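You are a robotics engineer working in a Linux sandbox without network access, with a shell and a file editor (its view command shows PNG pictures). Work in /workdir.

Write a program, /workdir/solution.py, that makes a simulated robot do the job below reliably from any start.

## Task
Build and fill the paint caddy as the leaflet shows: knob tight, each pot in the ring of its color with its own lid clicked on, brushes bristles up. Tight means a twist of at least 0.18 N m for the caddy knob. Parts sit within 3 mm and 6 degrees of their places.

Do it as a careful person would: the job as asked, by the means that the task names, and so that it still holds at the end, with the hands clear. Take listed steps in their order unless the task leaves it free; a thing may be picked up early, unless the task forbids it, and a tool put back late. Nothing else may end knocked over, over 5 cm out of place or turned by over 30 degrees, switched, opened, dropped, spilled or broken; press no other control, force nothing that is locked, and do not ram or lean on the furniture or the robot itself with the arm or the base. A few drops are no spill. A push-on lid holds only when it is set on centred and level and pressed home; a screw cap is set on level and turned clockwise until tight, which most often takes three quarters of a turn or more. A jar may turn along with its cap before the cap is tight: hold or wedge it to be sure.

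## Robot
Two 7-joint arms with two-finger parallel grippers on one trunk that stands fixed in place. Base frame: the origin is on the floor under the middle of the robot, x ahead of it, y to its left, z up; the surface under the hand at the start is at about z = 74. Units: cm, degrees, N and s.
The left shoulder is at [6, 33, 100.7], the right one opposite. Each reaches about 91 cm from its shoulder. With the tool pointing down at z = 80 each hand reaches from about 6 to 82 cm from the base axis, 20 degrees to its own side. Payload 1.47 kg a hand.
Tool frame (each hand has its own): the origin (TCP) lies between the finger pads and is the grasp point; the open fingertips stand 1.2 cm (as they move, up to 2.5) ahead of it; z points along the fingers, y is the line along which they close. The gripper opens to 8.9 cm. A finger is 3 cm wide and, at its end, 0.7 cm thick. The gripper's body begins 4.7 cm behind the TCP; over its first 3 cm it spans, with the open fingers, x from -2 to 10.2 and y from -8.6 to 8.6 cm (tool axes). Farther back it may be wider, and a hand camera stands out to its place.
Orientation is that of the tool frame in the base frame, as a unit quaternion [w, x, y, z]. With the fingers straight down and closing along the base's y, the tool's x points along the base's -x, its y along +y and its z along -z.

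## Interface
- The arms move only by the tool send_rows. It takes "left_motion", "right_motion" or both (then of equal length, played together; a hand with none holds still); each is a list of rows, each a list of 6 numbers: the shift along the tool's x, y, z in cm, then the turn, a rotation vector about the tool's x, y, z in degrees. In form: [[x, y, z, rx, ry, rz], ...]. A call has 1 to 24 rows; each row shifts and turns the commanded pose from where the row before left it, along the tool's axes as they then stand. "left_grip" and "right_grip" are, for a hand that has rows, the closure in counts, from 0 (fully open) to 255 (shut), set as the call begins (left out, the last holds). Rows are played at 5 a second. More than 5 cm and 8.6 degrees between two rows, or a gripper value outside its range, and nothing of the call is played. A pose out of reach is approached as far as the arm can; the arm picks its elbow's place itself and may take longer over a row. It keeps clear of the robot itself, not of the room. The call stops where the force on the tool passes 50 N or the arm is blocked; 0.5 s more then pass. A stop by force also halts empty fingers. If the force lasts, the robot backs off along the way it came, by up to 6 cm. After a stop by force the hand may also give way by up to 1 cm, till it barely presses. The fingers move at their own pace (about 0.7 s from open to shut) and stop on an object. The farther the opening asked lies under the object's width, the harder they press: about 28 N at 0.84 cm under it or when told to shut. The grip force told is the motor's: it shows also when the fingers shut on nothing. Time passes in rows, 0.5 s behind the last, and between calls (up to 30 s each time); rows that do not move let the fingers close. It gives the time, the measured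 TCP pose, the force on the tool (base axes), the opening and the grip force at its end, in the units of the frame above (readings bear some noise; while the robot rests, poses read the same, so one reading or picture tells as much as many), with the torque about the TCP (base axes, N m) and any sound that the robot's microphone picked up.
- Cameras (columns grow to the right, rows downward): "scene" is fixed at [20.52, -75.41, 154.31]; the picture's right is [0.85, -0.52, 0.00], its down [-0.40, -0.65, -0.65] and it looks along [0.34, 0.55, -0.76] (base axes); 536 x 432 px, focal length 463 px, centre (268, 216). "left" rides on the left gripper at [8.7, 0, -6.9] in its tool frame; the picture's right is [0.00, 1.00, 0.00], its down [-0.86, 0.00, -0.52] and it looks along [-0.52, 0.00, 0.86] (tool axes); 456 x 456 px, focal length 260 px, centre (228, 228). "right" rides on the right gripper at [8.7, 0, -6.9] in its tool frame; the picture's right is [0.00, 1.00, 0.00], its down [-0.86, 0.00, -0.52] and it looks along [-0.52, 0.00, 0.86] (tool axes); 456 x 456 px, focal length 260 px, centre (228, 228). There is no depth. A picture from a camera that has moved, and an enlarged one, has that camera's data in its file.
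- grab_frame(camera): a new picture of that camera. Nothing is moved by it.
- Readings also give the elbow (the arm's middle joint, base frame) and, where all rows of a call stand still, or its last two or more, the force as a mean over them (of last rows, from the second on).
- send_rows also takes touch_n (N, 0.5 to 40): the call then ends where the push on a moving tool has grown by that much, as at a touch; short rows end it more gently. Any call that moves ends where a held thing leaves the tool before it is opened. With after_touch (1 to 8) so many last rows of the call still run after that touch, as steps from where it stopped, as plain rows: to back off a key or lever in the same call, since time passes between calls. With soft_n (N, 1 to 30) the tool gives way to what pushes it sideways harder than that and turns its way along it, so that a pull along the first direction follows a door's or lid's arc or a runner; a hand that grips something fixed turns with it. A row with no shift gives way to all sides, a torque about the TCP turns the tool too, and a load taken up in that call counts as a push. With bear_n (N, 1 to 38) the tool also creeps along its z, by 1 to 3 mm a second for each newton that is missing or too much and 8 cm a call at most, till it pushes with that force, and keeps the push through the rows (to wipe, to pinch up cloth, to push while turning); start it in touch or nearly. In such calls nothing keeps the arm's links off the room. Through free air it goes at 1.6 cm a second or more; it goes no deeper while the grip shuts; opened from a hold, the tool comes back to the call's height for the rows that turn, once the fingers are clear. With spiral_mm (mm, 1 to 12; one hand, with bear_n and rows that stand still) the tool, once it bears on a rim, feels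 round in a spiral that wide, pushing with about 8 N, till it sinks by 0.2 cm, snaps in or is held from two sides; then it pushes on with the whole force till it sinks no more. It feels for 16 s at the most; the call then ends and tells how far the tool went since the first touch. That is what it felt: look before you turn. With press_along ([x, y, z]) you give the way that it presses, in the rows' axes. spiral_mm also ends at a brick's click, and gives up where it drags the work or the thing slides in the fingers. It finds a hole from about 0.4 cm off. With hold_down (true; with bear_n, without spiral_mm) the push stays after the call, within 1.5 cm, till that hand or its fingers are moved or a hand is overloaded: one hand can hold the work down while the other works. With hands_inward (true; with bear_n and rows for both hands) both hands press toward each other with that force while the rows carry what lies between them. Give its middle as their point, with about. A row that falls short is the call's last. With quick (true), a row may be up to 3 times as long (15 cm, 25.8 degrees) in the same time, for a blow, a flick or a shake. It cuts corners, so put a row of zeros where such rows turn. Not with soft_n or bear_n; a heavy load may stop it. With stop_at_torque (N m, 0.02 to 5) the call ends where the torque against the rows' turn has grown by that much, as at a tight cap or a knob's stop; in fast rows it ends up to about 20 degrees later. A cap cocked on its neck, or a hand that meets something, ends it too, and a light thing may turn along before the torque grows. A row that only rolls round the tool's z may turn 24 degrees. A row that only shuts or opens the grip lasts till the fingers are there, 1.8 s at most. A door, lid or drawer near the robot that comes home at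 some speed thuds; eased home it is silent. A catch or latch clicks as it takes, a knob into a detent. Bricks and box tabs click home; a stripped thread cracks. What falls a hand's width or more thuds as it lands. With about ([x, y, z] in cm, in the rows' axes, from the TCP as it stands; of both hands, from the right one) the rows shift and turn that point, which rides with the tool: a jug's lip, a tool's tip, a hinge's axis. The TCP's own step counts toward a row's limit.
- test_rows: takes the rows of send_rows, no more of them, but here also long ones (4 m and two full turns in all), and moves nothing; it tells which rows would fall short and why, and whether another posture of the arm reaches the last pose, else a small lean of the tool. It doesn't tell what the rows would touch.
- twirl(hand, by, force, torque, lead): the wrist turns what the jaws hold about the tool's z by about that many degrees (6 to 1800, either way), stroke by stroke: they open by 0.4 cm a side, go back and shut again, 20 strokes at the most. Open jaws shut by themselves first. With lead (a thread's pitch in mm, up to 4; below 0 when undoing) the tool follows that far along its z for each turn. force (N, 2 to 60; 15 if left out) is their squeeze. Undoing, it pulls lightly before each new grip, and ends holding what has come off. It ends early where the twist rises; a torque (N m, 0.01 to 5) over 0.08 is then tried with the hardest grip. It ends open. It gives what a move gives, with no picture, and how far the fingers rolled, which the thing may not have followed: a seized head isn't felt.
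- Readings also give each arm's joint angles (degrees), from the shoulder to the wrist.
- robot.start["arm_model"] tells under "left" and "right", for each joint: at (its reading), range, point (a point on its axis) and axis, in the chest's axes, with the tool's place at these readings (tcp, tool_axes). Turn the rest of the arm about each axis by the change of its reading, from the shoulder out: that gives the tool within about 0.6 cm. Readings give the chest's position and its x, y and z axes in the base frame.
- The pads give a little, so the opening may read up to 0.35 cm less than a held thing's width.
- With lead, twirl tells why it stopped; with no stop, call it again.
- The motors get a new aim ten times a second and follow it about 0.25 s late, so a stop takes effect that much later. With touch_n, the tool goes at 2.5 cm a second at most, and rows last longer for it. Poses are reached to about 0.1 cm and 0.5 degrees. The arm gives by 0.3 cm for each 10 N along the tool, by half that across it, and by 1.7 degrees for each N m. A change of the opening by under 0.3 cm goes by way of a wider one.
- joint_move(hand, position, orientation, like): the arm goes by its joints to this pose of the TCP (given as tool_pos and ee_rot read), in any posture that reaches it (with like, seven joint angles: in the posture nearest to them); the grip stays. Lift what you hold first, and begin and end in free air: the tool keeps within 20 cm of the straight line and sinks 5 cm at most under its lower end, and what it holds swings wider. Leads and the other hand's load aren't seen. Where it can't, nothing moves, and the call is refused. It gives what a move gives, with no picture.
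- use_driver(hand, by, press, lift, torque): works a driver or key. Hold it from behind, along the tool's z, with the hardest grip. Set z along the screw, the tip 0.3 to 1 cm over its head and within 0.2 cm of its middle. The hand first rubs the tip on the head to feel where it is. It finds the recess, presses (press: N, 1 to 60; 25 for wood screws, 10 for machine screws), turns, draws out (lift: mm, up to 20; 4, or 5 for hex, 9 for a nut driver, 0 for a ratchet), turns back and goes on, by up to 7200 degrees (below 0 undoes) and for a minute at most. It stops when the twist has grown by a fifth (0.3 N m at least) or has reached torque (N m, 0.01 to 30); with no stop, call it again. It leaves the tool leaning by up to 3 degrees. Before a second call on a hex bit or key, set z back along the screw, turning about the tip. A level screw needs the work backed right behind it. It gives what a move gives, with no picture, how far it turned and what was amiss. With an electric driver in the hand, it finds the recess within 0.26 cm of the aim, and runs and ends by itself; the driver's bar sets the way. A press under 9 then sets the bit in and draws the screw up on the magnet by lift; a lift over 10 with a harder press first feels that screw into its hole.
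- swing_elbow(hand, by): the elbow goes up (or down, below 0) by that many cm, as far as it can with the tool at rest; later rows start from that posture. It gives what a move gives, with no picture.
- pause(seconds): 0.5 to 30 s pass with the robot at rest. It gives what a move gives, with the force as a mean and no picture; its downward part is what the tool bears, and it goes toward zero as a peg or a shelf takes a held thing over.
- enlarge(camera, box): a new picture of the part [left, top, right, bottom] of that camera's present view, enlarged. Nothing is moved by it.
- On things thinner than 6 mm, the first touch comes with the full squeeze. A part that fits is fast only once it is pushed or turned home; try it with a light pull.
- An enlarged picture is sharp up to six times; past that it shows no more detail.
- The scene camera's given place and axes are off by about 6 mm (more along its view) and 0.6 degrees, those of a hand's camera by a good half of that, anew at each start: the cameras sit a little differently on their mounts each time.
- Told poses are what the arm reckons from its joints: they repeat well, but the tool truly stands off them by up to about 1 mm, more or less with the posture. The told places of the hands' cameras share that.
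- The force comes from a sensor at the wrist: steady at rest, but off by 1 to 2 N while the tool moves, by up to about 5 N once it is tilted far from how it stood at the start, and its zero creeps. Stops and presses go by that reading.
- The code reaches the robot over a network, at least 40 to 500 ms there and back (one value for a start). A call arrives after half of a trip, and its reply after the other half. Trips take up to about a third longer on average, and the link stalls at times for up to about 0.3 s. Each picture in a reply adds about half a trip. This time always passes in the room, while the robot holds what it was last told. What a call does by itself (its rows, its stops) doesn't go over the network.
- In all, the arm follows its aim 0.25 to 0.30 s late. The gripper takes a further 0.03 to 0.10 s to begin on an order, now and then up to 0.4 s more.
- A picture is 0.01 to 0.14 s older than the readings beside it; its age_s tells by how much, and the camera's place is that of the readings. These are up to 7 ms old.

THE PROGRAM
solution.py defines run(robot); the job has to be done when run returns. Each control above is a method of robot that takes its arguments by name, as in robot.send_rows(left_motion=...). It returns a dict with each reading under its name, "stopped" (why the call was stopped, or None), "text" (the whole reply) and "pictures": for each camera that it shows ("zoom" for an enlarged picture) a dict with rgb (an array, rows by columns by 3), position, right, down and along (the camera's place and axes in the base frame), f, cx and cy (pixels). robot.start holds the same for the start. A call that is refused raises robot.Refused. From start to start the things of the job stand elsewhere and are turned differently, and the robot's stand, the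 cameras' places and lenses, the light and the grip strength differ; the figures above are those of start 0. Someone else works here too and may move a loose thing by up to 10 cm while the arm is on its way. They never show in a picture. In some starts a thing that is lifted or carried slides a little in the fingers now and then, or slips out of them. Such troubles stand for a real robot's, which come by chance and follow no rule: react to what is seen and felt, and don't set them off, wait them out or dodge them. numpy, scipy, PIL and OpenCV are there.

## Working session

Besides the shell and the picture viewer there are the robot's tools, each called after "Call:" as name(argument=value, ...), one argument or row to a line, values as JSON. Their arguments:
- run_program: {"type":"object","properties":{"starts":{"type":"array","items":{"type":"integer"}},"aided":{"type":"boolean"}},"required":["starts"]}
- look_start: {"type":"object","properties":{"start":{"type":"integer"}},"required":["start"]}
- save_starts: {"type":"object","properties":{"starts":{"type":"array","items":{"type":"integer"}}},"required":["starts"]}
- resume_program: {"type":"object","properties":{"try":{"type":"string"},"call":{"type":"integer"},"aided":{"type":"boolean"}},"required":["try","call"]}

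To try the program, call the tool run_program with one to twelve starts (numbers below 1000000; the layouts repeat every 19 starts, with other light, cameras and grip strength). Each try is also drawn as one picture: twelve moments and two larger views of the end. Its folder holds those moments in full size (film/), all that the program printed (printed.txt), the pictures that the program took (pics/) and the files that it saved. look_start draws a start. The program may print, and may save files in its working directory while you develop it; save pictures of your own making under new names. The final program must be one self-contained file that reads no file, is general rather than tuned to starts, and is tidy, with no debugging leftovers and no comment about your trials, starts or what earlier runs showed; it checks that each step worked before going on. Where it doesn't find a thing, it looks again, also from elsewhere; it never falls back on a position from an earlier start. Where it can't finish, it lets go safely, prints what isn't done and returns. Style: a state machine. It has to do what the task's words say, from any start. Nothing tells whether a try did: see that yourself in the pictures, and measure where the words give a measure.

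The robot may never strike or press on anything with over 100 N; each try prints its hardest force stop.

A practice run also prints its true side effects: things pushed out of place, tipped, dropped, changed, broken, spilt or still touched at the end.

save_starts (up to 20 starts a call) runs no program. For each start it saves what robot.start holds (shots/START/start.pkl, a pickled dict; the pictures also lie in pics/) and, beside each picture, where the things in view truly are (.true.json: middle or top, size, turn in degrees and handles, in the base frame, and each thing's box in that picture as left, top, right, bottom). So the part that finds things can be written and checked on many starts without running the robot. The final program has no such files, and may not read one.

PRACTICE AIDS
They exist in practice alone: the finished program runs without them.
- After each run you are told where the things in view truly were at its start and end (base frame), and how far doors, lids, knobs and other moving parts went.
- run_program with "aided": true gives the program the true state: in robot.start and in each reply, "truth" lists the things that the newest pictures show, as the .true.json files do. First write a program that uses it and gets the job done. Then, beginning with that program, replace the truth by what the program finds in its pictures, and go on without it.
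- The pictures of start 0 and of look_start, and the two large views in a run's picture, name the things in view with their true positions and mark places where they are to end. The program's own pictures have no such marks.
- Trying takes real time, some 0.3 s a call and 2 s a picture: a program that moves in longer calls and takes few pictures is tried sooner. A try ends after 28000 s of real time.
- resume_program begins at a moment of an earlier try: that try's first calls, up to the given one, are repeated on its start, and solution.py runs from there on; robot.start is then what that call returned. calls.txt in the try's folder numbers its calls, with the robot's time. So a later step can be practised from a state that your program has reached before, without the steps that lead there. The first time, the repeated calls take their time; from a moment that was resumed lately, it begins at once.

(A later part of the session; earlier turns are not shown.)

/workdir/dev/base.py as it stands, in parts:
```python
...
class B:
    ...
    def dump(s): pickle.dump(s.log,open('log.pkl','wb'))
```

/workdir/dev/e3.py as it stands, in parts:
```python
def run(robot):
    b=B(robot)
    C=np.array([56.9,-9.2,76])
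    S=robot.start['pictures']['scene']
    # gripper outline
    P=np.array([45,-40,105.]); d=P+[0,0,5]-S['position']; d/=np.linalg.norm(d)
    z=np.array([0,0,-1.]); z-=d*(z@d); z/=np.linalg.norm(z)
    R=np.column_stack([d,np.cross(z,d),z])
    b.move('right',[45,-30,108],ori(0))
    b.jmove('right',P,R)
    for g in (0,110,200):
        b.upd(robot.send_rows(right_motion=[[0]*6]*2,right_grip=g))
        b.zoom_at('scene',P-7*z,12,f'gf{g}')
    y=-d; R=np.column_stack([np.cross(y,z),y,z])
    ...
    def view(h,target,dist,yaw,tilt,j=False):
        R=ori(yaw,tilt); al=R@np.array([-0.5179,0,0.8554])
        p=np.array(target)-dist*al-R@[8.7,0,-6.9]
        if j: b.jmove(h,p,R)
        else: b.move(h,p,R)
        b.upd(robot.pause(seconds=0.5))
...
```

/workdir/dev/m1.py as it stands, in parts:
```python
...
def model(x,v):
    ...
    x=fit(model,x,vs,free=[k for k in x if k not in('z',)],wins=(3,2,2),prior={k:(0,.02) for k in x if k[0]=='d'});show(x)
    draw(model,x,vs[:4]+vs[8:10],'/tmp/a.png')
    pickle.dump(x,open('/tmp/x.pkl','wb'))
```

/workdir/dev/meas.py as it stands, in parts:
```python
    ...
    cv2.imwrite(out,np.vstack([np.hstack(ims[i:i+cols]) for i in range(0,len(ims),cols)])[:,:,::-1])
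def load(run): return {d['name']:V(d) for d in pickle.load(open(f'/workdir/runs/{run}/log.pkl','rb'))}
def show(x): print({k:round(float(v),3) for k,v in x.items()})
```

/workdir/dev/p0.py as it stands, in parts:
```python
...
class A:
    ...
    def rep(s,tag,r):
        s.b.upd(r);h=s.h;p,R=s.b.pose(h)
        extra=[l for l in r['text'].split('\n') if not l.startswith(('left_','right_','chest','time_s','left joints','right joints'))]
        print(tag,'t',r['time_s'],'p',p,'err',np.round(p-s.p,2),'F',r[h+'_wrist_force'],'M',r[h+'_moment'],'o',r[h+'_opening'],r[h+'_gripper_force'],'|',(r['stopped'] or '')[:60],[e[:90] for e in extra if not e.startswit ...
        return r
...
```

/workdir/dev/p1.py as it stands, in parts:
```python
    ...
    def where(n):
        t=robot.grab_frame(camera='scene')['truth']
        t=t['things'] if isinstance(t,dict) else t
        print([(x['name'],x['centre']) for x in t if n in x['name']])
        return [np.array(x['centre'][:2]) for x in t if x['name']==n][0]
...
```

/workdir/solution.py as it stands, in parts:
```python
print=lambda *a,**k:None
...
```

```bash
mkdir -p /workdir/src && cd /workdir/src && cat > a_geometry.py <<'E'
"""Builds and fills the paint caddy with two arms, guided by the hand cameras.

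Lengths are in cm and angles in degrees. A pose is a 4 x 4 matrix in the robot's base frame; the
origin of a part is the middle of its underside and its z is its axis.
"""
import colorsys
import itertools
from dataclasses import dataclass, field
from functools import cached_property, lru_cache

import cv2
import numpy as np
from scipy.ndimage import maximum_filter
from scipy.optimize import least_squares
from scipy.spatial.transform import Rotation

TABLE = 74.0
X, Y, Z = np.eye(3)


# --------------------------------------------------------------------------------------- poses

def rot(vector):
    """Rotation matrix (or matrices) of a rotation vector in degrees."""
    return Rotation.from_rotvec(np.asarray(vector, float), degrees=True).as_matrix()


def turn_of(matrix):
    return Rotation.from_matrix(matrix[:3, :3]).as_rotvec(degrees=True)


def pose(position=(0, 0, 0), axes=np.eye(3)):
    result = np.eye(4)
    result[:3, :3], result[:3, 3] = axes, position
    return result


def standing(x, y, yaw=0.0, z=TABLE):
    return pose((x, y, z), rot(Z * yaw))


def inverse(frame):
    return pose(-frame[:3, 3] @ frame[:3, :3], frame[:3, :3].T)


def apply(frame, points):
    return np.asarray(points, float) @ frame[:3, :3].T + frame[:3, 3]


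def shifted(frame, shift):
    return pose(frame[:3, 3] + shift, frame[:3, :3])


def wrap(angle, period=360.0):
    return (angle + period / 2) % period - period / 2


def bearing(vector):
    return float(np.degrees(np.arctan2(vector[1], vector[0])))


def heading(angle):
    return np.array([np.cos(np.radians(angle)), np.sin(np.radians(angle)), 0.0])


def yaw_of(frame):
    return bearing(frame[:3, 0])


def tilt_of(frame):
    return float(np.degrees(np.arccos(np.clip(frame[2, 2], -1, 1))))


def apart(a, b):
    """Level distance between two poses."""
    return float(np.linalg.norm(a[:2, 3] - b[:2, 3]))


def attitude(yaw, lean=0.0):
    """Tool axes: fingers down, camera towards yaw, fingers swung towards the camera's side by lean."""
    return rot(Z * yaw) @ rot(-Y * lean) @ np.diag([1.0, -1.0, -1.0])


def spread(low, high, step):
    """Evenly spaced values that cover low to high, at most step apart."""
    return np.linspace(low, high, int(np.ceil((high - low) / step - 1e-9)) + 1)


# -------------------------------------------------------------------------------------- shapes

class Shape:
    """What a thing fills and which edges it shows, in its own frame.

    solids: upright cones (x, y, foot z, foot radius, top z, top radius).
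    circles: level edges (x, y, z, radius). lines: straight edges (start, end).
    face: height of the circles by which the thing is spotted from above.
    period: the least turn about its axis that leaves it as it was, 0 for a round thing.
    """

    def __init__(self, solids=(), circles=(), lines=(), face=None, period=0, spacing=0.3, sides=None):
        self.solids = np.array(solids, float).reshape(-1, 6)
        self.sides = self.solids if sides is None else np.array(sides, float).reshape(-1, 6)
        self.face, self.period, self.spacing = face, period, spacing
        points, tangents = [np.zeros((0, 3))], [np.zeros((0, 3))]
        for x, y, z, radius in circles:
            count = int(np.clip(2 * np.pi * radius / spacing, 20, 120))
            out = np.array([heading(a) for a in np.arange(count) * 360 / count])
            points.append((x, y, z) + radius * out)
            tangents.append(np.cross(Z, out))
        for start, end in np.array(lines, float).reshape(-1, 2, 3):
            points.append(self.along(start, end))
            tangents.append(np.tile((end - start) / np.linalg.norm(end - start), (len(points[-1]), 1)))
        self.points, self.tangents = np.vstack(points), np.vstack(tangents)
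        self.height = self.solids[:, 4].max(initial=0)
        self.radius = (np.hypot(*self.solids[:, :2].T) + self.solids[:, [3, 5]].max(1)).max(initial=0)

    def along(self, start, end):
        count = max(2, int(np.linalg.norm(end - start) / self.spacing))
        return start + np.outer((np.arange(count) + 0.5) / count, end - start)

    def outline(self, eye):
        """Points and tangents of the edges and flanks that show from eye."""
        points, tangents = [self.points], [self.tangents]
        for x, y, z0, r0, z1, r1 in self.sides:
            towards = eye[:2] - (x, y)
            distance = np.linalg.norm(towards)
            if distance > 1.5 * max(r0, r1):
                swing = np.degrees(np.arccos(max(r0, r1) / distance))
                for side in (heading(bearing(towards) + swing), heading(bearing(towards) - swing)):
                    start, end = (x, y, z0) + r0 * side, (x, y, z1) + r1 * side
                    points.append(self.along(start, end))
                    tangents.append(np.tile((end - start) / np.linalg.norm(end - start), (len(points[-1]), 1)))
        points, tangents = np.vstack(points), np.vstack(tangents)
        shown = ~self.hides(points, eye, -0.04)
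        return points[shown], tangents[shown]

    def hides(self, points, eye, grown):
        """Which points lie behind the solids, grown by so much, as seen from eye."""
        x, y, z0, r0, z1, r1 = self.solids.T
        ray = eye - points
        rise = np.where(abs(ray[:, 2:]) < 1e-6, 1e-6, ray[:, 2:])
        ends = (z0 - grown - points[:, 2:]) / rise, (z1 + grown - points[:, 2:]) / rise
        first, last = np.maximum(np.minimum(*ends), 0), np.minimum(np.maximum(*ends), 1)
        dx, dy = points[:, :1] - x, points[:, 1:2] - y
        nearest = -(dx * ray[:, :1] + dy * ray[:, 1:2]) / (ray[:, :1] ** 2 + ray[:, 1:2] ** 2 + 1e-9)
        t = np.clip(nearest, first, last)
        gap = np.hypot(dx + t * ray[:, :1], dy + t * ray[:, 1:2])
        return ((first < last) & (gap < np.minimum(r0, r1) + grown)).any(1)

    @cached_property
    def skin(self):
        """Points all over the solids."""
        return np.array([(x, y, z) + max(r0, r1) * heading(a) for x, y, z0, r0, z1, r1 in self.solids
                         for z in spread(z0, z1, 1.0) for a in range(0, 360, 30)])


def rod(z0, z1, radius, x=0.0, y=0.0):
    return x, y, z0, radius, z1, radius


def rims(*pairs, x=0.0, y=0.0):
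    return [(x, y, z, radius) for z, radius in pairs]


def square(half, z):
    corners = [np.sqrt(2) * half * heading(45 + 90 * k) + Z * z for k in range(5)]
    return list(zip(corners, corners[1:]))


def tube(radius, height):
    return Shape([rod(0, height, radius)], rims((0, radius), (height, radius), (height, 0.8)), face=height)


HUES = {"red": 355, "orange": 24, "yellow": 51, "green": 130, "blue": 221, "purple": 273}
RINGS = {colour: 7.3 * heading(-90 + 60 * k)[:2] for k, colour in enumerate(HUES)}
SOCKETS = [3.2 * heading(45 + 90 * k)[:2] for k in range(4)]
DECK, RING_TOP, SOCKET_TOP, POST_TOP, STUD_TOP = 1.8, 3.0, 2.8, 12.6, 14.0
RACK_FLOOR, RACK_TOP = 0.6, 4.5

BASE = Shape(
    [rod(0, 1.63, 10.2), rod(DECK, POST_TOP, 0.65), rod(POST_TOP, STUD_TOP, 0.3)]
    + [rod(DECK, RING_TOP, 2.25, x, y) for x, y in RINGS.values()]
    + [rod(DECK, SOCKET_TOP, 0.98, x, y) for x, y in SOCKETS],
    rims((1.63, 10.2))
    + [c for x, y in RINGS.values() for c in rims((DECK, 2.25), (RING_TOP, 2.25), x=x, y=y)]
    + [c for x, y in SOCKETS for c in rims((DECK, 0.98), (SOCKET_TOP, 0.98), x=x, y=y)],
    face=1.63, period=360, spacing=0.4, sides=())
HOLDER = Shape(
    [rod(0, 1.8, 1.3)] + [rod(0, 0.7, 1.12, x, y) for x, y in SOCKETS],
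    [c for x, y in SOCKETS for c in rims((0, 1.12), (0.7, 1.12), (0.7, 0.8), x=x, y=y)],
    square(1.15, 1.8) + square(0.6, 1.8), face=0.7, period=90, sides=())
SPACER = tube(1.15, 5.2)
GRIP = tube(1.35, 4.0)
KNOB = Shape([rod(0, 1.4, 1.2), rod(1.4, 2.4, 1.5)], rims((0, 1.2), (1.4, 1.5), (2.4, 1.5)), face=2.4, spacing=0.2)
POT = Shape([rod(0, 3.0, 1.8), rod(3.0, 3.8, 1.72)], rims((0.1, 1.8), (3.05, 1.72), (3.8, 1.72), (3.8, 1.47)), face=3.8)
LID = Shape([rod(0, 1.05, 2.05)], rims((0, 2.05), (1.05, 2.05)), face=1.05, spacing=0.25)
BRUSH = Shape(
    [(0, 0, 0, 0.5, 4.0, 0.6), (0, 0, 4.0, 0.6, 11.1, 0.62), (0, 0, 11.1, 0.62, 14.2, 0.56),
     (0, 0, 14.2, 0.54, 15.0, 0.59), (0, 0, 15.0, 0.59, 17.1, 0.1)],
    rims((0, 0.5), (11.1, 0.62), (14.2, 0.56)), spacing=0.5)
RACK = Shape([rod(0, RACK_TOP, 2.6, x, 0) for x in np.linspace(-9.6, 9.6, 9)], sides=())
CARD_HALF, CARD_DEPTH, CARD_HEIGHT, CARD_FOOT = 21.0, 15.5, 27.0, 20.5
LEAFLET = Shape(lines=[((0, -CARD_HALF, 0), (0, CARD_HALF, 0))]
                + [((0, y, 0), (0.7 * CARD_DEPTH, y, 0.7 * CARD_HEIGHT)) for y in (-CARD_HALF, CARD_HALF)], spacing=1.5)


# ------------------------------------------------------------------------------------- gripper

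FULL_OPENING = 8.89
CAMERA = pose((8.7, 0, -6.9), rot(-Y * 31.2) @ rot(Z * 90))


def fingertip(opening):
    """How far the fingertips stand ahead of the tool's origin."""
    return np.sqrt(5.5 ** 2 - (opening / 2 - 0.9) ** 2) - 3.0


def gripper_blocks(opening):
    """The hand as convex blocks, each given by the corners of its two end faces (tool axes)."""
    half, tip = opening / 2, fingertip(opening)

    def level(x0, x1, y0, y1, z):
        return [(x0, y0, z), (x1, y0, z), (x1, y1, z), (x0, y1, z)]

    def span(x, y0, y1, z):
        return level(-x, x, half + y0, half + y1, tip + z)

    finger = np.array([(span(1.5, 0, 0.7, 0), span(1.5, 0, 0.7, -0.8)),
                       (span(1.5, 0, 1.3, -0.8), span(1.5, 0, 1.3, -3.9)),
                       (span(1.4, 0.3, 1.7, -3.9), span(1.4, 0.3, 3.5, -5.5)),
                       (span(1.4, 0.3, 3.5, -5.5), span(0.9, 0.3, 5.05, -6.7)),
                       (span(0.7, 2.0, 5.05, -6.7), span(0.7, 2.0, 4.6, -9.0))])
    body = np.array([(level(-2.4, 2.4, -5, 5, -4.7), level(-3.7, 3.7, -5, 5, -15.5)),
                     (level(-4.2, 4.2, -5.2, 5.2, -15.5), level(-4.8, 4.8, -5.2, 5.2, -24.7)),
                     (level(-5.5, -3, -1.7, 1.7, -8.1), level(-5.5, -3, -1.7, 1.7, -12)),
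                     (level(3.2, 4.2, -0.6, 0.6, -11.4), level(8, 9, -0.6, 0.6, -8.4)),
                     (level(7.5, 11.3, -1.4, 1.4, -6.5), level(7.5, 11.3, -1.4, 1.4, -10.2))])
    return np.concatenate([finger, finger * (1, -1, 1), body])


@lru_cache(maxsize=None)
def gripper_skin(opening):
    """Points all over the hand, closer together near the fingertips."""
    points = []
    for front, back in gripper_blocks(opening):
        step = 0.7 if front[0, 2] > -4.5 else 1.2 if front[0, 2] > -15 else 2.5
        for t in spread(0, 1, step / np.linalg.norm(front - back, axis=1).max()):
            a, b, _, d = front + t * (back - front)
            for u, v in itertools.product(spread(0, 1, step / np.linalg.norm(b - a)),
                                          spread(0, 1, step / np.linalg.norm(d - a))):
                if t == 0 or u in (0, 1) or v in (0, 1):
                    points.append(a + u * (b - a) + v * (d - a))
    return np.array(points)
E
cat > b_vision.py <<'E'


# ------------------------------------------------------------------------------------ pictures

def lookup(image, pixels):
    """The image's values at these pixels (an array of any shape that ends in column, row)."""
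    flat = pixels.reshape(-1, 2).astype(np.float32)
    padded = np.zeros((-(-len(flat) // 1024) * 1024, 2), np.float32)
    padded[:len(flat)] = flat
    values = cv2.remap(image, padded.reshape(-1, 1024, 2), None, cv2.INTER_LINEAR)
    return values.reshape(len(padded), -1)[:len(flat)].reshape(pixels.shape[:-1] + image.shape[2:])


def edge_field(image, floor):
    """Edge directions as doubled-angle vectors, whose length tends to 1 for edges well over floor."""
    gx, gy = (cv2.Sobel(image, cv2.CV_32F, *order, scale=1 / 8) for order in ((1, 0), (0, 1)))
    vectors = np.dstack([(gx * gx - gy * gy).sum(2), (2 * gx * gy).sum(2)])
    strength = np.linalg.norm(vectors, axis=2, keepdims=True)
    return vectors / (strength + np.float32(floor ** 2))


def doubled(normals):
    return np.stack([normals[..., 0] ** 2 - normals[..., 1] ** 2, 2 * normals[..., 0] * normals[..., 1]], -1)


def hsv(rgb):
    hue, saturation, value = colorsys.rgb_to_hsv(*(np.asarray(rgb, float) / 255))
    return hue * 360, saturation, value


class View:
    """A picture from a hand's camera, with the camera's model."""

    def __init__(self, picture, opening, mount_error):
        self.rgb = np.ascontiguousarray(picture["rgb"][..., :3], np.uint8)
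        self.f, self.centre = picture["f"], np.array([picture["cx"], picture["cy"]]) - 0.5
        axes = Rotation.from_matrix(np.array([picture[k] for k in ("right", "down", "along")]).T).as_matrix()
        self.told = pose(picture["position"], axes)
        self.tool = self.told @ inverse(CAMERA)
        self.opening = opening
        self.soft = cv2.GaussianBlur(np.sqrt(self.rgb.astype(np.float32) / 255), (0, 0), 1.0)
        grain = np.median(np.linalg.norm(np.diff(self.soft, axis=1), axis=2))
        self.floor = float(np.clip(3 * grain, 0.007, 0.014))
        self.edges = edge_field(self.soft, self.floor)
        self.remount(mount_error)

    def remount(self, error):
        """Takes the camera to sit off its told place by error (shift and turn in its own axes)."""
        self.camera = self.told @ pose(error[:3], rot(error[3:]))
        self.eye = self.camera[:3, 3]
        free = np.ones(self.rgb.shape[:2], np.uint8)
        for block in gripper_blocks(self.opening)[:-4]:
            corners = block.reshape(-1, 3)
            corners = corners + 0.15 * np.sign(corners - corners.mean(0))
            corners[:, 2] = np.maximum(corners[:, 2], -7.5)
            pixels = np.clip(self.project(apply(self.tool, corners)), -2e4, 2e4).astype(np.int32)
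            cv2.fillConvexPoly(free, cv2.convexHull(pixels), 0)
        free[:2] = free[-2:] = free[:, :2] = free[:, -2:] = 0
        self.free = free.astype(np.float32)

    def project(self, points):
        local = (points - self.eye) @ self.camera[:3, :3]
        return self.centre + self.f * local[..., :2] / np.maximum(local[..., 2:], 0.1)

    def scale(self, point):
        """Pixels to the cm at a point."""
        return self.f / max((point - self.eye) @ self.camera[:3, 2], 1.0)

    def normals(self, points, tangents):
        way = self.project(points + 0.01 * tangents) - self.project(points)
        return way[..., ::-1] * (1, -1) / (np.linalg.norm(way, axis=-1, keepdims=True) + 1e-12)

    def shows(self, points, others=(), held=False):
        """Which points are in the picture and hidden neither by others nor by the fingers."""
        shown = lookup(np.ones_like(self.free) if held else self.free, self.project(points)) > 0.99
        for shape, frame in others:
            back = inverse(frame)
            shown &= ~shape.hides(apply(back, points), apply(back, self.eye), 0.0)
        return shown

    def colour(self, points, others=(), held=False):
        """Hue, saturation and value at those of the points that show, or None."""
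        points = points[self.shows(points, others, held)]
        return hsv(np.median(lookup(self.rgb, self.project(points)), axis=0)) if len(points) else None

    def plan(self, image, height, corner, cell, size):
        """The image as it falls on a level plane: rows run along y and columns along x from corner."""
        axes = self.camera[:3, :3]
        plane = axes.T @ np.column_stack([cell * X, cell * Y, (*corner, height) - self.eye])
        lens = np.array([[self.f, 0, self.centre[0]], [0, self.f, self.centre[1]], [0, 0, 1]])
        return cv2.warpPerspective(image, lens @ plane, size, flags=cv2.INTER_LINEAR | cv2.WARP_INVERSE_MAP)


@dataclass
class Match:
    """A shape laid over a picture: support is how well the edges agree, seen how much of it shows."""
    pose: np.ndarray
    support: float
    seen: float


def edges_of(view, shape, frame, others, held):
    points, tangents = shape.outline(apply(inverse(frame), view.eye))
    points, tangents = apply(frame, points), tangents @ frame[:3, :3].T
    shown = view.shows(points, others, held)
    return points[shown], tangents[shown], shown.mean()


def moved(frame, pivot, step):
    """The frame after a step (shift, turn) made in the pivot's axes and about its origin."""
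    return pivot @ pose(step[:3], rot(step[3:])) @ inverse(pivot) @ frame


def support(view, shape, frame, others=(), held=False):
    points, tangents, seen = edges_of(view, shape, frame, others, held)
    if len(points) < 8:
        return Match(frame, 0.0, 0.0)
    pixels, normals = view.project(points), view.normals(points, tangents)
    near = pixels[:, None] + normals[:, None] * np.array([-0.7, 0, 0.7])[:, None]
    agreement = (lookup(view.edges, near) * doubled(normals)[:, None]).sum(2).max(1)
    return Match(frame, float(agreement.mean()), float(seen))


def search(view, shape, frame, pivot, spans, others=(), held=False, keep=1):
    """The best poses on a grid of steps within spans (shift, turn) from frame, best first."""
    points, tangents, _ = edges_of(view, shape, frame, others, held)
    if len(points) < 8:
        return [frame]
    stride = 1 + len(points) // 150
    points, tangents = points[::stride], tangents[::stride]
    pixels, normals = view.project(points), view.normals(points, tangents)
    speeds = [np.sqrt(np.mean((view.project(apply(moved(np.eye(4), pivot, 0.01 * unit), points)) - pixels) ** 2) * 2) / 0.01
              for unit in np.eye(6)]
    pitch = 2.5
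    while np.prod([2 * np.ceil(s * v / pitch) + 1 for s, v in zip(spans, speeds)]) > 6000:
        pitch *= 1.15
    ticks = [np.linspace(-s, s, 2 * int(np.ceil(s * v / pitch)) + 1) for s, v in zip(spans, speeds)]
    steps = np.stack(np.meshgrid(*ticks, indexing="ij"), -1).reshape(-1, 6)
    turns = pivot[:3, :3] @ rot(steps[:, 3:])
    places = pivot[:3, 3] + steps[:, :3] @ pivot[:3, :3].T
    tried = apply(inverse(pivot), points) @ turns.transpose(0, 2, 1) + places[:, None]
    edges = cv2.GaussianBlur(view.edges if held else view.edges * view.free[..., None], (0, 0), 0.4 * pitch)
    scores = np.einsum("kni,ni->k", lookup(edges, view.project(tried)), doubled(normals))
    grid = scores.reshape([len(t) for t in ticks])
    peaks = np.flatnonzero(grid == maximum_filter(grid, 3))
    return [moved(frame, pivot, steps[k]) for k in peaks[np.argsort(-scores[peaks])[:keep]]]


def refine(view, shape, frame, pivot, play, others=(), held=False, reaches=(5, 3, 2, 2)):
    """Draws the shape onto the nearest edges; play is how freely it may shift and turn."""
    play = np.asarray(play, float)
    units = np.diag(play)[play > 0]
    amounts = np.zeros(len(units))
    for reach in reaches:
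        points, tangents, _ = edges_of(view, shape, moved(frame, pivot, amounts @ units), others, held)
        if len(points) < 8:
            break
        pixels, normals = view.project(points), view.normals(points, tangents)
        offsets = np.arange(-reach - 1, reach + 1.1, 0.5)
        profile = lookup(view.soft, pixels[:, None] + normals[:, None] * offsets[:, None])
        slope, offsets = np.linalg.norm(profile[:, 2:] - profile[:, :-2], axis=2), offsets[1:-1]
        before, at, after = slope[:, :-2], slope[:, 1:-1], slope[:, 2:]
        merit = ((at >= before) & (at > after)) * at / (at + 2 * view.floor) * np.exp(-(offsets[1:-1] / reach) ** 2)
        best = np.arange(len(points)), merit.argmax(1)
        bend = np.minimum(before[best] - 2 * at[best] + after[best], -1e-9)
        gaps = offsets[1:-1][best[1]] + 0.25 * (before[best] - after[best]) / bend
        trust = (merit[best] > 0) * at[best] ** 2 / (at[best] ** 2 + view.floor ** 2)
        pulls = np.column_stack([((view.project(apply(moved(np.eye(4), pivot, 0.01 * unit), points)) - pixels)
                                  * normals).sum(1) / 0.01 for unit in units])
        change = np.zeros(len(units))
        for _ in range(4):
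            weights = trust / (1 + ((gaps - pulls @ change) / (0.3 * reach)) ** 2) / 4
            change = np.linalg.solve(pulls.T @ (pulls * weights[:, None]) + np.eye(len(units)),
                                     pulls.T @ (gaps * weights) - amounts)
        amounts += change
    return support(view, shape, moved(frame, pivot, amounts @ units), others, held)


def locate(view, shape, frame, spans, play, pivot=None, others=(), held=False, keep=3):
    """Searches round frame, refines the likeliest poses and returns the best match."""
    pivot = pose(frame[:3, 3]) if pivot is None else pivot
    matches = [refine(view, shape, start, start @ inverse(frame) @ pivot, play, others, held)
               for start in search(view, shape, frame, pivot, spans, others, held, keep)]
    return max(matches, key=lambda match: match.support)
E
cat > ../dev/lib.py <<'E'
import glob,pickle,json,sys,time,os
for _f in sorted(glob.glob('/workdir/src/[a-y]_*.py')): exec(compile(open(_f).read(),_f,'exec'))
np.set_printoptions(precision=2,suppress=True,linewidth=200)
def logviews(run,err=None):
    out={}
    for d in pickle.load(open(f'/workdir/runs/{run}/log.pkl','rb')):
        if d['cam']=='scene': continue
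        out[d['name']]=View(d,d['st'][d['cam']+'_opening'],np.zeros(6) if err is None else np.array(err[d['cam']]))
        out[d['name']].hand=d['cam']
    return out
def truth(s):
    T={};n=0;seen=set()
    for f in glob.glob(f'/workdir/shots/{s%19}/pics/*.true.json'):
        for t in json.load(open(f))['things']:
            k=t['name']
            if k=='chubby brush':
                if tuple(t['centre']) in seen: continue
                seen.add(tuple(t['centre'])); k=f'brush {n}'; n+=1
            T[k]=standing(*t['centre'][:2],t['yaw'],t['foot_top_z'][0])
    return T
def overlay(v,items,k=1,held=False,others=(),mask=False):
    im=cv2.resize(v.rgb,None,fx=k,fy=k,interpolation=cv2.INTER_CUBIC).copy()
    if mask:
        m=cv2.resize(v.free,None,fx=k,fy=k,interpolation=cv2.INTER_NEAREST)<.5; im[m]=im[m]//2+np.array([60,0,60],np.uint8)
    for it in items:
        shape,fr=it[:2]
        P,_,_=edges_of(v,shape,fr,others,held)
        if not len(P): continue
        for u in (v.project(P)+.5)*k-.5:
            c,r=int(round(u[0])),int(round(u[1]))
            if 0<=c<im.shape[1]-1 and 0<=r<im.shape[0]-1: im[r:r+(2 if k>1 else 1),c:c+(2 if k>1 else 1)]=(0,255,0)
        if len(it)>2:
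            u=v.project(fr[:3,3])*k; cv2.putText(im,it[2],(int(u[0])+8,int(u[1])-10),0,.4,(255,255,0),1)
    return im
def sheet(ims,out='/tmp/a.png',cols=4):
    ims=list(ims)
    while len(ims)%cols: ims.append(0*ims[0])
    cv2.imwrite(out,np.vstack([np.hstack(ims[i:i+cols]) for i in range(0,len(ims),cols)])[:,:,::-1])
E
cd .. && cat > /tmp/t1.py <<'E'
exec(open('/workdir/dev/lib.py').read())
print(CAMERA)
err={'left':[-.234,.292,.466,-.009,-.114,-.234],'right':[-.082,.167,.418,-.091,-.007,.3]}
D=logviews('009_start12',err); D.update({'8'+k:v for k,v in logviews('008_start12',err).items()})
ims=[]
for n,shape,dz in [('8sp0',SPACER,6.35),('8h0',HOLDER,3.35),('g0',GRIP,4.45),('8k0',KNOB,3.45),('p0',POT,4.15),('l0',LID,2.75),('b2',BRUSH,14.2),('b1',BRUSH,14.2)]:
    v=D[n]; t=time.time()
    fr=v.tool@pose((0,0,dz),np.diag([1.,-1,-1]))
    piv=v.tool@pose((0,0,1.5 if shape is not BRUSH else 0.8))
    m=locate(v,shape,fr,(.6,0.,.6,0,8,0),(.3,.05,.3,.3,3,1 if shape.period else 0),piv,held=True)
    G=inverse(v.tool)@m.pose
    print(n,round(m.support,2),round(m.seen,2),G[:3,3],turn_of(G@pose(axes=np.diag([1.,-1,-1]))),round(time.time()-t,2),v.floor)
    t=time.time()
    b=locate(v,BASE,standing(56.8,-9.1,-91),(1,1,0,0,0,4),(.5,.5,.07,.1,.1,2),others=[(shape,m.pose)])
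    print('   base',round(b.support,2),round(b.seen,2),b.pose[:3,3],turn_of(b.pose),round(time.time()-t,2))
    im=overlay(v,[(shape,m.pose)],held=True); v.rgb=im
    ims.append(overlay(v,[(BASE,b.pose)],others=[(shape,m.pose)],mask=True))
sheet(ims)
E
python3 /tmp/t1.py
```

```text
[[ 0.   -0.86 -0.52  8.7 ]
 [ 1.    0.    0.    0.  ]
 [ 0.   -0.52  0.86 -6.9 ]
 [ 0.    0.    0.    1.  ]]
8sp0 0.81 1.0 [ 0.04 -0.03  6.5 ] [ 0.08 -0.18  0.  ] 0.03 0.008631213568150997
   base 0.95 0.63 [56.71 -9.05 73.93] [ -0.02   0.01 -90.98] 0.02
8h0 0.48 1.0 [ 0.03 -0.04  3.47] [0.02 0.43 0.06] 0.03 0.009196288883686066
   base 0.88 0.59 [56.76 -9.08 73.97] [ -0.01   0.02 -91.01] 0.03
g0 0.9 1.0 [ 0.05 -0.03  4.54] [-0.04 -0.11 -0.  ] 0.02 0.008917760103940964
   base 0.81 0.66 [56.76 -9.06 73.95] [ -0.01   0.01 -90.96] 0.02
8k0 0.71 1.0 [-0.01 -0.03  3.55] [ 0.06 -0.83  0.  ] 0.02 0.009790203534066677
   base 0.82 0.71 [56.78 -9.04 73.96] [ -0.01   0.01 -90.98] 0.02
p0 0.88 1.0 [ 0.03 -0.03  4.22] [-0.06 -0.36 -0.  ] 0.03 0.011296462267637253
   base 0.82 0.43 [56.73 -9.04 73.95] [  0.    -0.02 -91.  ] 0.05
l0 0.8 1.0 [-0.    0.02  2.72] [ 0.01 -0.49  0.  ] 0.01 0.011950981803238392
   base 0.77 0.4 [56.91 -9.17 74.  ] [ -0.01  -0.01 -91.61] 0.03
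b2 0.88 1.0 [-0.03 -0.02 14.11] [ 0.15 -0.81  0.  ] 0.02 0.009106094017624855
   base 0.83 0.93 [56.87 -9.17 74.  ] [ -0.02   0.01 -91.58] 0.01
b1 0.78 1.0 [-1.23 -0.03 13.75] [ 0.13 -6.65  0.01] 0.02 0.00895578134804964
   base 0.86 0.6 [57.01 -9.08 74.02] [ -0.01   0.01 -91.59] 0.02
```

View /tmp/a.png

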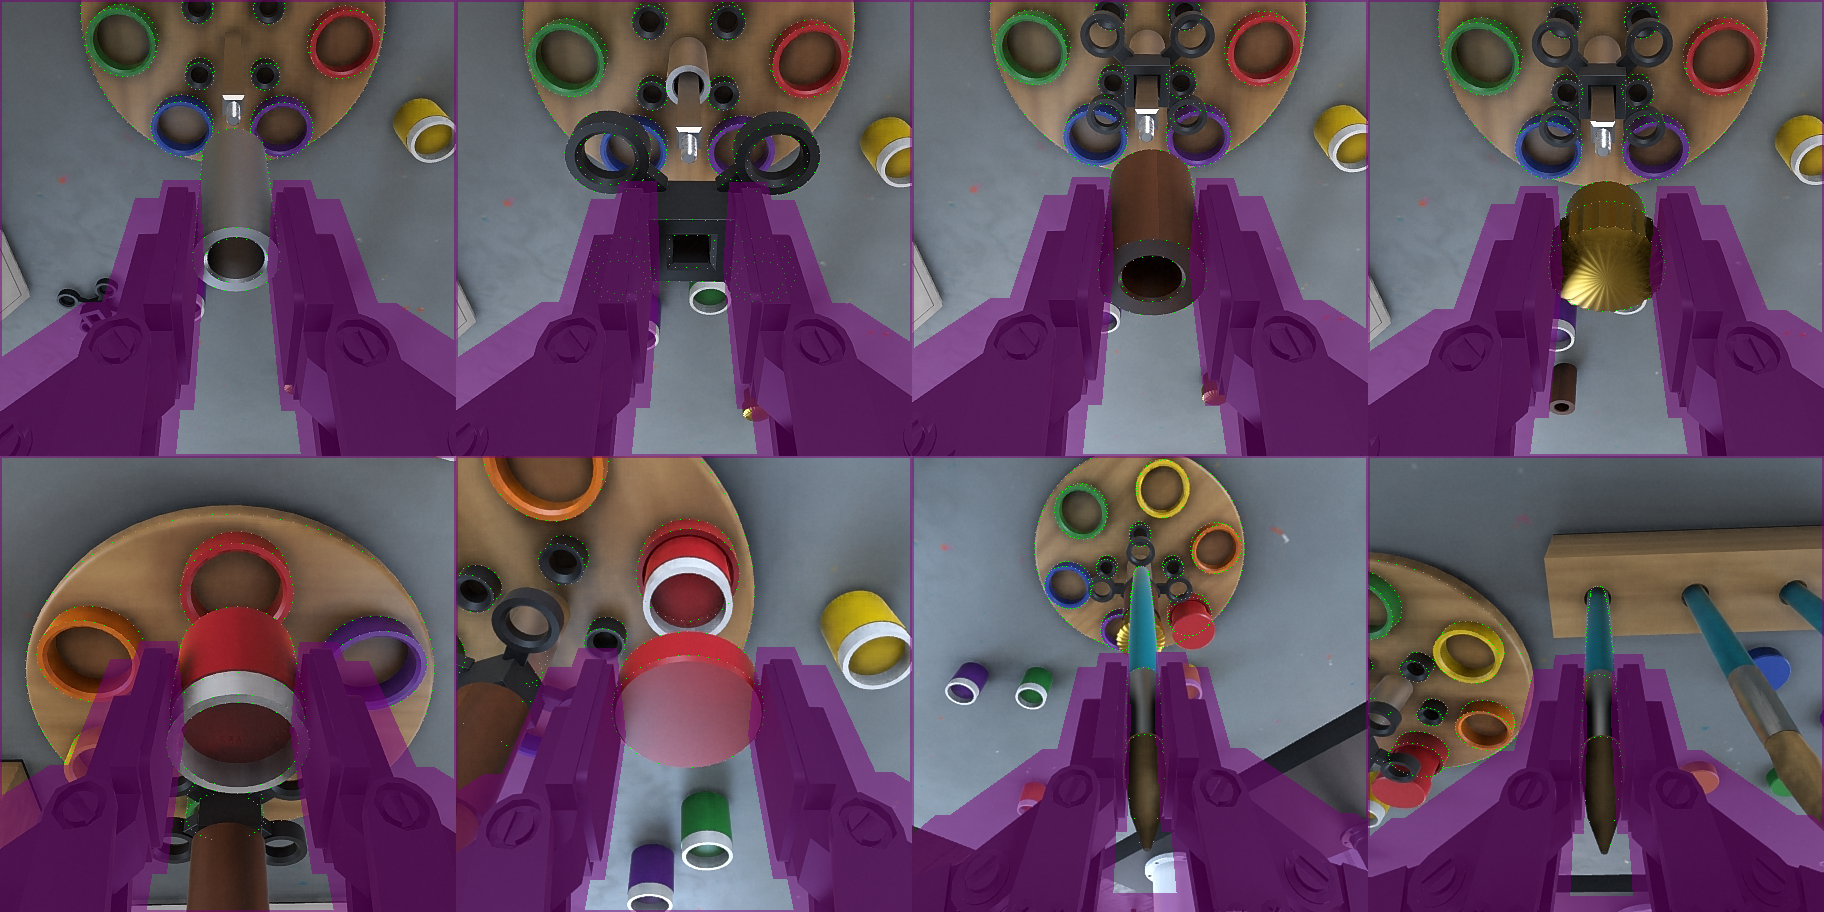

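```bash
cd /workdir/src && python3 - <<'E'
import re
s=open('b_vision.py').read()
s=s.replace(", held=False","").replace(", held)",")").replace(", held, keep)",", keep)")
s=s.replace("view.edges if held else view.edges * view.free[..., None]","view.edges")
old=s[s.index("        free = np.ones(self.rgb"):s.index("    def project(")]
new='''        inside = np.zeros(self.rgb.shape[:2], np.float32)
        inside[2:-2, 2:-2] = 1
        self.inside = self.without(inside, [gripper_blocks(self.opening)[PALM]])
        self.free = self.without(self.inside, gripper_blocks(self.opening)[:PALM])

    def without(self, mask, blocks):
        mask = mask.copy()
        for block in blocks:
            corners = block.reshape(-1, 3)
            corners = corners + 0.15 * np.sign(corners - corners.mean(0))
            corners[:, 2] = np.maximum(corners[:, 2], -7.5)
            pixels = np.clip(self.project(apply(self.tool, corners)), -2e4, 2e4).astype(np.int32)
            cv2.fillConvexPoly(mask, cv2.convexHull(pixels), 0)
        return mask

'''
s=s.replace(old,new)
s=s.replace('''        shown = lookup(np.ones_like(self.free) if held else self.free, self.project(points)) > 0.99
''','''        pixels, local = self.project(points), apply(inverse(self.tool), points)
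        in_front = (abs(local[:, 1]) < self.opening / 2 + 0.15) | (local[:, 0] > 1.5)
        shown = np.where(in_front, lookup(self.inside, pixels), lookup(self.free, pixels)) > 0.99
''')
open('b_vision.py','w').write(s)
s=open('a_geometry.py').read()
s=s.replace("FULL_OPENING = 8.89\n","FULL_OPENING = 8.89\nPALM = 10                       # the blocks before this one are the fingers\n")
open('a_geometry.py','w').write(s)
s=open('../dev/lib.py').read()
s=s.replace("held=False,","").replace("others,held)","others)")
open('../dev/lib.py','w').write(s)
E
grep -n held b_vision.py; cat > c_find.py <<'E'


# ------------------------------------------------------------------------------ finding things

BENCH = np.array([[22.0, -72.0], [104.0, 66.0]])        # the part of the table that is searched


def field_of(view, cell):
    """Corner and size of the grid of table cells that a view can show."""
    rows, columns = view.rgb.shape[:2]
    corners = np.array(list(itertools.product((0, columns), (0, rows))))
    rays = np.column_stack([(corners - view.centre) / view.f, np.ones(4)]) @ view.camera[:3, :3].T
    feet = view.eye[:2] + rays[:, :2] * (view.eye[2] - TABLE) / np.maximum(-rays[:, 2:], 0.5 * np.linalg.norm(rays[:, :2], axis=1, keepdims=True))
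    feet = np.vstack([feet, view.eye[:2]])
    low, high = np.clip(feet.min(0), *BENCH), np.clip(feet.max(0), *BENCH)
    return low, tuple(int(n) for n in np.maximum((high - low) / cell, 8))


def peaks(scores, least, distance, count):
    rows, columns = np.nonzero((scores >= least) & (scores == cv2.dilate(scores, np.ones((distance, distance)))))
    order = np.argsort(-scores[rows, columns])[:count]
    return list(zip(rows[order], columns[order]))


def spot(view, shape, count, cell=0.14):
    """Likely poses of a shape that stands on the table, by the circles of its face."""
    corner, size = field_of(view, cell)
    height = TABLE + shape.face
    edges = edge_field(cv2.GaussianBlur(view.plan(view.soft, height, corner, cell, size), (0, 0), 0.7), view.floor)
    edges *= view.plan(view.free, height, corner, cell, size)[..., None]
    on_face = shape.points[:, 2] == shape.face
    half = int(shape.radius / cell) + 2
    yaws = np.arange(0, 90, 6) if shape.period == 90 else [0]
    scores = []
    for yaw in yaws:
        cells = np.round(shape.points[on_face] @ rot(Z * yaw).T / cell).astype(int) + half
        kernel = np.zeros((2 * half + 1, 2 * half + 1, 2), np.float32)
        np.add.at(kernel, (cells[:, 1], cells[:, 0]), -doubled(shape.tangents[on_face] @ rot(Z * yaw).T) / on_face.sum())
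        scores.append(sum(cv2.filter2D(edges[..., k], -1, kernel[..., k], borderType=cv2.BORDER_CONSTANT) for k in (0, 1)))
    scores = np.array(scores)
    return [standing(*(corner + cell * np.array([column, row])), yaws[scores[:, row, column].argmax()])
            for row, column in peaks(scores.max(0), 0.27, 11, count)]


def spot_brushes(view, count, cell=0.2):
    """Likely poses of brushes that stand in the rack, by their teal handles."""
    corner, size = field_of(view, cell)
    hue, saturation, _ = cv2.split(cv2.cvtColor(cv2.GaussianBlur(view.rgb, (0, 0), 1.0).astype(np.float32) / 255, cv2.COLOR_RGB2HSV))
    teal = ((abs(hue - 190) < 18) & (saturation > 0.5)).astype(np.float32)

    def share(heights):
        return np.mean([view.plan(teal, TABLE + z, corner, cell, size) for z in heights], axis=0)

    scores = cv2.GaussianBlur(share(np.arange(5.0, 11.1, 0.5)) - 0.5 * share((2.0, 13.5)), (0, 0), 1.5)
    return [standing(*(corner + cell * np.array([column, row])), z=TABLE + RACK_FLOOR)
            for row, column in peaks(scores, 0.4, 15, count)]


def circle(z, radius):
    return np.array([radius * heading(a) + Z * z for a in range(0, 360, 20)])


def flank(eye, z0, z1, radius):
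    """Points on the side of a cylinder that faces eye."""
    return np.array([radius * heading(bearing(eye) + a) + Z * z for a in (-40, -20, 0, 20, 40) for z in np.linspace(z0, z1, 4)])
E
cd .. && cat > /tmp/t2.py <<'E'
exec(open('/workdir/dev/lib.py').read())
rows=[]
runs=sorted(glob.glob('/workdir/runs/01[01]_start*'))
S={'pot':POT,'lid':LID,'spacer':SPACER,'grip':GRIP,'knob':KNOB,'holder':HOLDER,'base':BASE,'brush':BRUSH}
t0=time.time()
for r in runs:
    s=int(r.split('start')[1]); D=logviews(os.path.basename(r)); T=truth(s)
    for n,v in D.items():
        if n[-1] not in 'ab': continue
        for k,sh in S.items():
            for fr in (spot_brushes(v,6) if k=='brush' else spot(v,sh,2 if k=='base' else 3 if k=='holder' else 14)):
                oth=[(Shape([rod(0,4.5,2.2)]),standing(*fr[:2,3]))] if k=='brush' else []
                m=refine(v,sh,fr,pose(fr[:3,3]),(.4,.4,.2,0,0,3 if sh.period==90 else 0),oth,reaches=(3,2)) if k!='base' else Match(fr,1,1)
                near=[(apart(m.pose,p),nm) for nm,p in T.items()]; d,nm=min(near)
                eye=apply(inverse(m.pose),v.eye)
                def col(P): return v.colour(apply(m.pose,P),[(sh,m.pose)]) or (np.nan,)*3
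                e=.05
                f={'pot':lambda:[col(circle(3.8+e,1.6)),col(np.vstack([circle(3.8+e,.5),circle(3.8+e,.9)])),col(flank(eye,.5,2.6,1.85))],
                   'lid':lambda:[col(np.vstack([circle(1.2,.6),circle(1.2,1.5)])),col(circle(1.2,1.7))],
                   'spacer':lambda:[col(circle(5.2+e,1.0)),col(circle(5.2+e,.35)),col(flank(eye,1,4.5,1.2))],
                   'grip':lambda:[col(circle(4+e,1.1)),col(circle(4+e,.35)),col(flank(eye,.6,3.5,1.4))],
                   'knob':lambda:[col(np.vstack([circle(2.45,.5),circle(2.45,1.1)]))],
                   'holder':lambda:[col(np.vstack([circle(.75,.95)+(*c,0) for c in SOCKETS]))],
                   'base':lambda:[],'brush':lambda:[col(flank(eye,5,10.5,.66)[8:12]),col(flank(eye,14.5,15.5,.66)[8:12])]}[k]()
                rows.append(dict(s=s,n=n,k=k,p=m.pose[:3,3],sup=m.support,seen=m.seen,d=d,nm=nm,f=f,around=col(circle(0,sh.radius+1.2)),tab=hsv(np.median(v.rgb[v.free>0],axis=0)),pose=m.pose))
    print(s,len(rows),round(time.time()-t0),flush=True)
pickle.dump(rows,open('/tmp/rows.pkl','wb'))
E
python3 /tmp/t2.py | tail -3
```

```text
7 12048 162
8 12911 173
9 13782 186
```

```bash
cd /workdir && cat > /tmp/t3.py <<'E'
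exec(open('/workdir/dev/lib.py').read())
rows=pickle.load(open('/tmp/rows.pkl','rb'))
def pc(a): return np.nanpercentile(np.array(a,float),[0,2,50,98,100],axis=0).T
key={'pot':'paint pot','lid':'pot lid','spacer':'spacer','grip':'carrying','holder':'holder','base':'base','brush':'brush '}
print('table',pc([r['tab'] for r in rows]))
for k,w in key.items():
    good=[r for r in rows if r['k']==k and w in r['nm'] and r['d']<1.0 and r['seen']>.85 and (k!='brush' or 'holder' not in r['nm'])]
    bad=[r for r in rows if r['k']==k and not(w in r['nm'] and r['d']<1.5) and r['seen']>.85]
    print('==',k,len(good),'sup',pc([r['sup'] for r in good]),'d',pc([r['d'] for r in good]),'bad',len(bad),pc([r['sup'] for r in bad]) if bad else '')
    if k in('base',): continue
    for i in range(len(good[0]['f'])):
        a=np.array([(*r['f'][i],r['f'][i][2]/r['tab'][2],r['f'][i][2]/r['around'][2]) for r in good]); a[:,0]=wrap(a[:,0]-100)+100
        print('  f',i,' | '.join(str(x) for x in pc(a)))
    print('  around',' | '.join(str(x) for x in pc([(*r['around'],r['around'][2]/r['tab'][2]) for r in good])))
    if k in('pot','lid'):
        for c in HUES:
            g=[r for r in good if r['nm'].startswith(c)]
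            if g:
              for i in ((1,2) if k=='pot' else (0,)):
                a=np.array([(*r['f'][i],r['f'][i][2]/r['tab'][2]) for r in g]); a[:,0]=wrap(a[:,0]-HUES[c])+HUES[c]
                print('   ',c,i,len(g),' | '.join(str(x) for x in pc(a)))
E
python3 /tmp/t3.py
```

```text
table [[  0.    30.   211.11 300.   355.38]
 [  0.01   0.01   0.13   0.22   0.23]
 [  0.26   0.29   0.4    0.53   0.56]]
== pot 273 sup [0.76 0.79 0.97 0.99 1.  ] d [0.06 0.11 0.49 0.87 0.99] bad 2063 [0.07 0.17 0.43 0.94 0.97]
  f 0 [-78.75 179.68 215.82 259.32 278.18] | [0.01 0.02 0.09 0.15 0.32] | [0.3  0.48 0.76 0.99 1.  ] | [0.64 1.27 1.83 2.18 2.4 ] | [0.81 1.29 2.02 2.42 2.6 ]
  f 1 [-66.67 -22.32  50.8  268.04 269.77] | [0.16 0.23 0.69 0.84 0.86] | [0.22 0.25 0.37 0.58 0.65] | [0.54 0.59 0.89 1.3  1.38] | [0.61 0.69 0.98 1.39 1.51]
  f 2 [-47.14 -13.15  51.27 265.73 267.54] | [0.03 0.13 0.6  0.87 0.91] | [0.22 0.23 0.38 0.56 0.64] | [0.52 0.56 0.89 1.37 1.62] | [0.53 0.6  0.98 1.55 1.72]
  around [192.   201.19 212.31 223.84 232.5 ] | [0.05 0.08 0.17 0.25 0.26] | [0.26 0.29 0.38 0.55 0.57] | [0.65 0.7  0.92 1.13 1.17]
    red 1 51 [293.33 310.91 355.31 357.19 357.89] | [0.2  0.2  0.69 0.74 0.75] | [0.28 0.28 0.37 0.47 0.49] | [0.7  0.7  0.87 1.09 1.19]
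    red 2 51 [256.36 257.14 354.1  356.42 357.06] | [0.13 0.13 0.6  0.77 0.78] | [0.22 0.25 0.37 0.48 0.54] | [0.53 0.54 0.87 1.1  1.13]
    orange 1 43 [-16.6   -1.67  24.51  27.34  29.8 ] | [0.16 0.22 0.79 0.84 0.85] | [0.34 0.34 0.45 0.58 0.59] | [0.84 0.88 1.12 1.36 1.38]
    orange 2 43 [ 4.62  7.94 21.43 27.03 27.04] | [0.11 0.31 0.62 0.9  0.91] | [0.23 0.33 0.46 0.64 0.64] | [0.58 0.78 1.12 1.54 1.62]
    yellow 1 50 [41.95 45.27 48.66 53.64 53.91] | [0.18 0.23 0.79 0.84 0.86] | [0.34 0.34 0.44 0.57 0.58] | [0.83 0.89 1.05 1.29 1.3 ]
    yellow 2 50 [ 22.5   42.    48.44 220.   220.  ] | [0.03 0.06 0.67 0.88 0.89] | [0.26 0.27 0.43 0.58 0.62] | [0.56 0.68 1.04 1.38 1.42]
    green 1 41 [127.16 127.79 132.95 179.88 182.96] | [0.23 0.27 0.57 0.65 0.65] | [0.22 0.22 0.28 0.47 0.5 ] | [0.54 0.54 0.67 1.01 1.03]
    green 2 41 [130.79 132.34 138.67 184.12 207.86] | [0.16 0.17 0.49 0.65 0.68] | [0.22 0.22 0.31 0.4  0.41] | [0.54 0.55 0.69 0.89 0.89]
    blue 1 42 [220.82 221.66 225.13 227.15 227.37] | [0.4  0.42 0.73 0.78 0.79] | [0.27 0.28 0.35 0.65 0.65] | [0.75 0.76 0.87 1.31 1.34]
    blue 2 42 [219.04 221.97 224.24 226.46 226.92] | [0.26 0.27 0.71 0.83 0.84] | [0.23 0.25 0.38 0.52 0.55] | [0.64 0.66 0.9  1.13 1.14]
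    purple 1 46 [239.21 251.82 265.79 269.01 269.77] | [0.34 0.37 0.63 0.67 0.68] | [0.25 0.26 0.33 0.43 0.44] | [0.65 0.65 0.77 0.94 1.17]
    purple 2 46 [217.14 221.51 259.91 267.43 267.54] | [0.2  0.21 0.49 0.71 0.73] | [0.22 0.24 0.34 0.49 0.5 ] | [0.52 0.63 0.83 1.   1.03]
== lid 81 sup [0.66 0.75 0.97 0.99 0.99] d [0.04 0.05 0.44 0.85 0.91] bad 2197 [0.14 0.22 0.56 0.97 0.99]
  f 0 [-10.97 -10.71  19.43  26.83  27.04] | [0.48 0.55 0.74 0.84 0.86] | [0.37 0.43 0.58 0.77 0.79] | [1.17 1.19 1.6  2.02 2.08] | [1.22 1.24 1.65 2.16 2.2 ]
  f 1 [-11.59 -10.35  19.83  26.59  26.83] | [0.45 0.55 0.74 0.83 0.85] | [0.37 0.43 0.58 0.76 0.78] | [1.17 1.19 1.6  2.02 2.07] | [1.21 1.24 1.65 2.17 2.2 ]
  around [195.   205.1  213.33 230.31 232.5 ] | [0.03 0.04 0.14 0.22 0.25] | [0.22 0.25 0.37 0.5  0.53] | [0.69 0.74 0.95 1.27 1.44]
    red 0 39 [349.03 349.16 355.06 356.73 356.94] | [0.48 0.53 0.72 0.76 0.76] | [0.37 0.4  0.54 0.66 0.66] | [1.17 1.18 1.45 1.74 1.78]
    orange 0 42 [17.9  19.15 25.   26.92 27.04] | [0.56 0.58 0.82 0.85 0.86] | [0.53 0.53 0.66 0.78 0.79] | [1.36 1.44 1.71 2.04 2.08]
== spacer 42 sup [0.7  0.7  0.79 0.97 0.97] d [0.06 0.06 0.52 0.92 0.96] bad 2537 [-0.02  0.11  0.41  0.81  0.91]
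  f 0 [181.3  191.17 215.52 245.4  270.  ] | [0.01 0.02 0.12 0.2  0.21] | [0.46 0.47 0.65 1.   1.  ] | [1.15 1.18 1.55 2.52 2.63] | [1.35 1.38 1.71 2.59 2.89]
  f 1 [150.  174.6 210.  240.  240. ] | [0.06 0.06 0.16 0.33 0.37] | [0.02 0.03 0.14 0.19 0.21] | [0.05 0.06 0.34 0.46 0.46] | [0.06 0.06 0.36 0.47 0.48]
  f 2 [203.41 203.89 211.11 220.42 222.35] | [0.08 0.1  0.17 0.26 0.27] | [0.25 0.27 0.34 0.42 0.43] | [0.66 0.66 0.82 0.95 1.01] | [0.73 0.73 0.89 1.01 1.05]
  around [200.   205.12 211.5  224.42 228.  ] | [0.08 0.1  0.19 0.25 0.25] | [0.27 0.28 0.38 0.52 0.53] | [0.75 0.76 0.92 1.13 1.14]
== grip 48 sup [0.82 0.83 0.91 0.95 0.95] d [0.04 0.09 0.43 0.69 0.69] bad 2444 [0.03 0.15 0.45 0.85 0.93]
  f 0 [-55.71 -36.    12.4   17.36  18.46] | [0.09 0.11 0.35 0.43 0.44] | [0.22 0.23 0.28 0.37 0.38] | [0.53 0.55 0.72 0.87 0.87] | [0.67 0.67 0.76 0.91 0.91]
  f 1 [-80.   -61.2    8.57  99.   240.  ] | [0.04 0.06 0.33 0.8  0.8 ] | [0.01 0.01 0.05 0.1  0.11] | [0.02 0.04 0.13 0.22 0.26] | [0.04 0.04 0.13 0.28 0.3 ]
  f 2 [-75.   -53.85   8.23 240.9  255.  ] | [0.03 0.03 0.24 0.48 0.51] | [0.14 0.15 0.21 0.3  0.31] | [0.37 0.38 0.51 0.68 0.72] | [0.41 0.42 0.56 0.75 0.76]
  around [203.08 203.65 211.88 221.38 221.38] | [0.08 0.09 0.17 0.23 0.24] | [0.26 0.28 0.38 0.49 0.53] | [0.68 0.69 0.91 1.06 1.11]
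== holder 45 sup [0.65 0.66 0.75 0.85 0.85] d [0.09 0.11 0.4  0.84 0.86] bad 400 [0.19 0.24 0.39 0.74 0.77]
  f 0 [210.   210.   215.29 225.36 228.  ] | [0.14 0.14 0.2  0.26 0.27] | [0.14 0.14 0.21 0.37 0.4 ] | [0.35 0.35 0.48 0.8  0.88] | [0.41 0.41 0.48 0.65 0.75]
  around [201.29 201.41 210.77 217.66 218.82] | [0.11 0.12 0.18 0.22 0.22] | [0.32 0.34 0.42 0.6  0.63] | [0.82 0.83 1.03 1.2  1.24]
== base 97 sup [1. 1. 1. 1. 1.] d [0.06 0.13 0.53 0.94 0.97] bad 43 [1. 1. 1. 1. 1.]
== brush 0 sup nan d nan bad 0 
numpy/lib/_nanfunctions_impl.py:1616: RuntimeWarning: Mean of empty slice
  return np.nanmean(a, axis, out=out, keepdims=keepdims)
Traceback (most recent call last):
  File "/tmp/t3.py", line 11, in <module>
    for i in range(len(good[0]['f'])):
                       ~~~~^^^
IndexError: list index out of range
```

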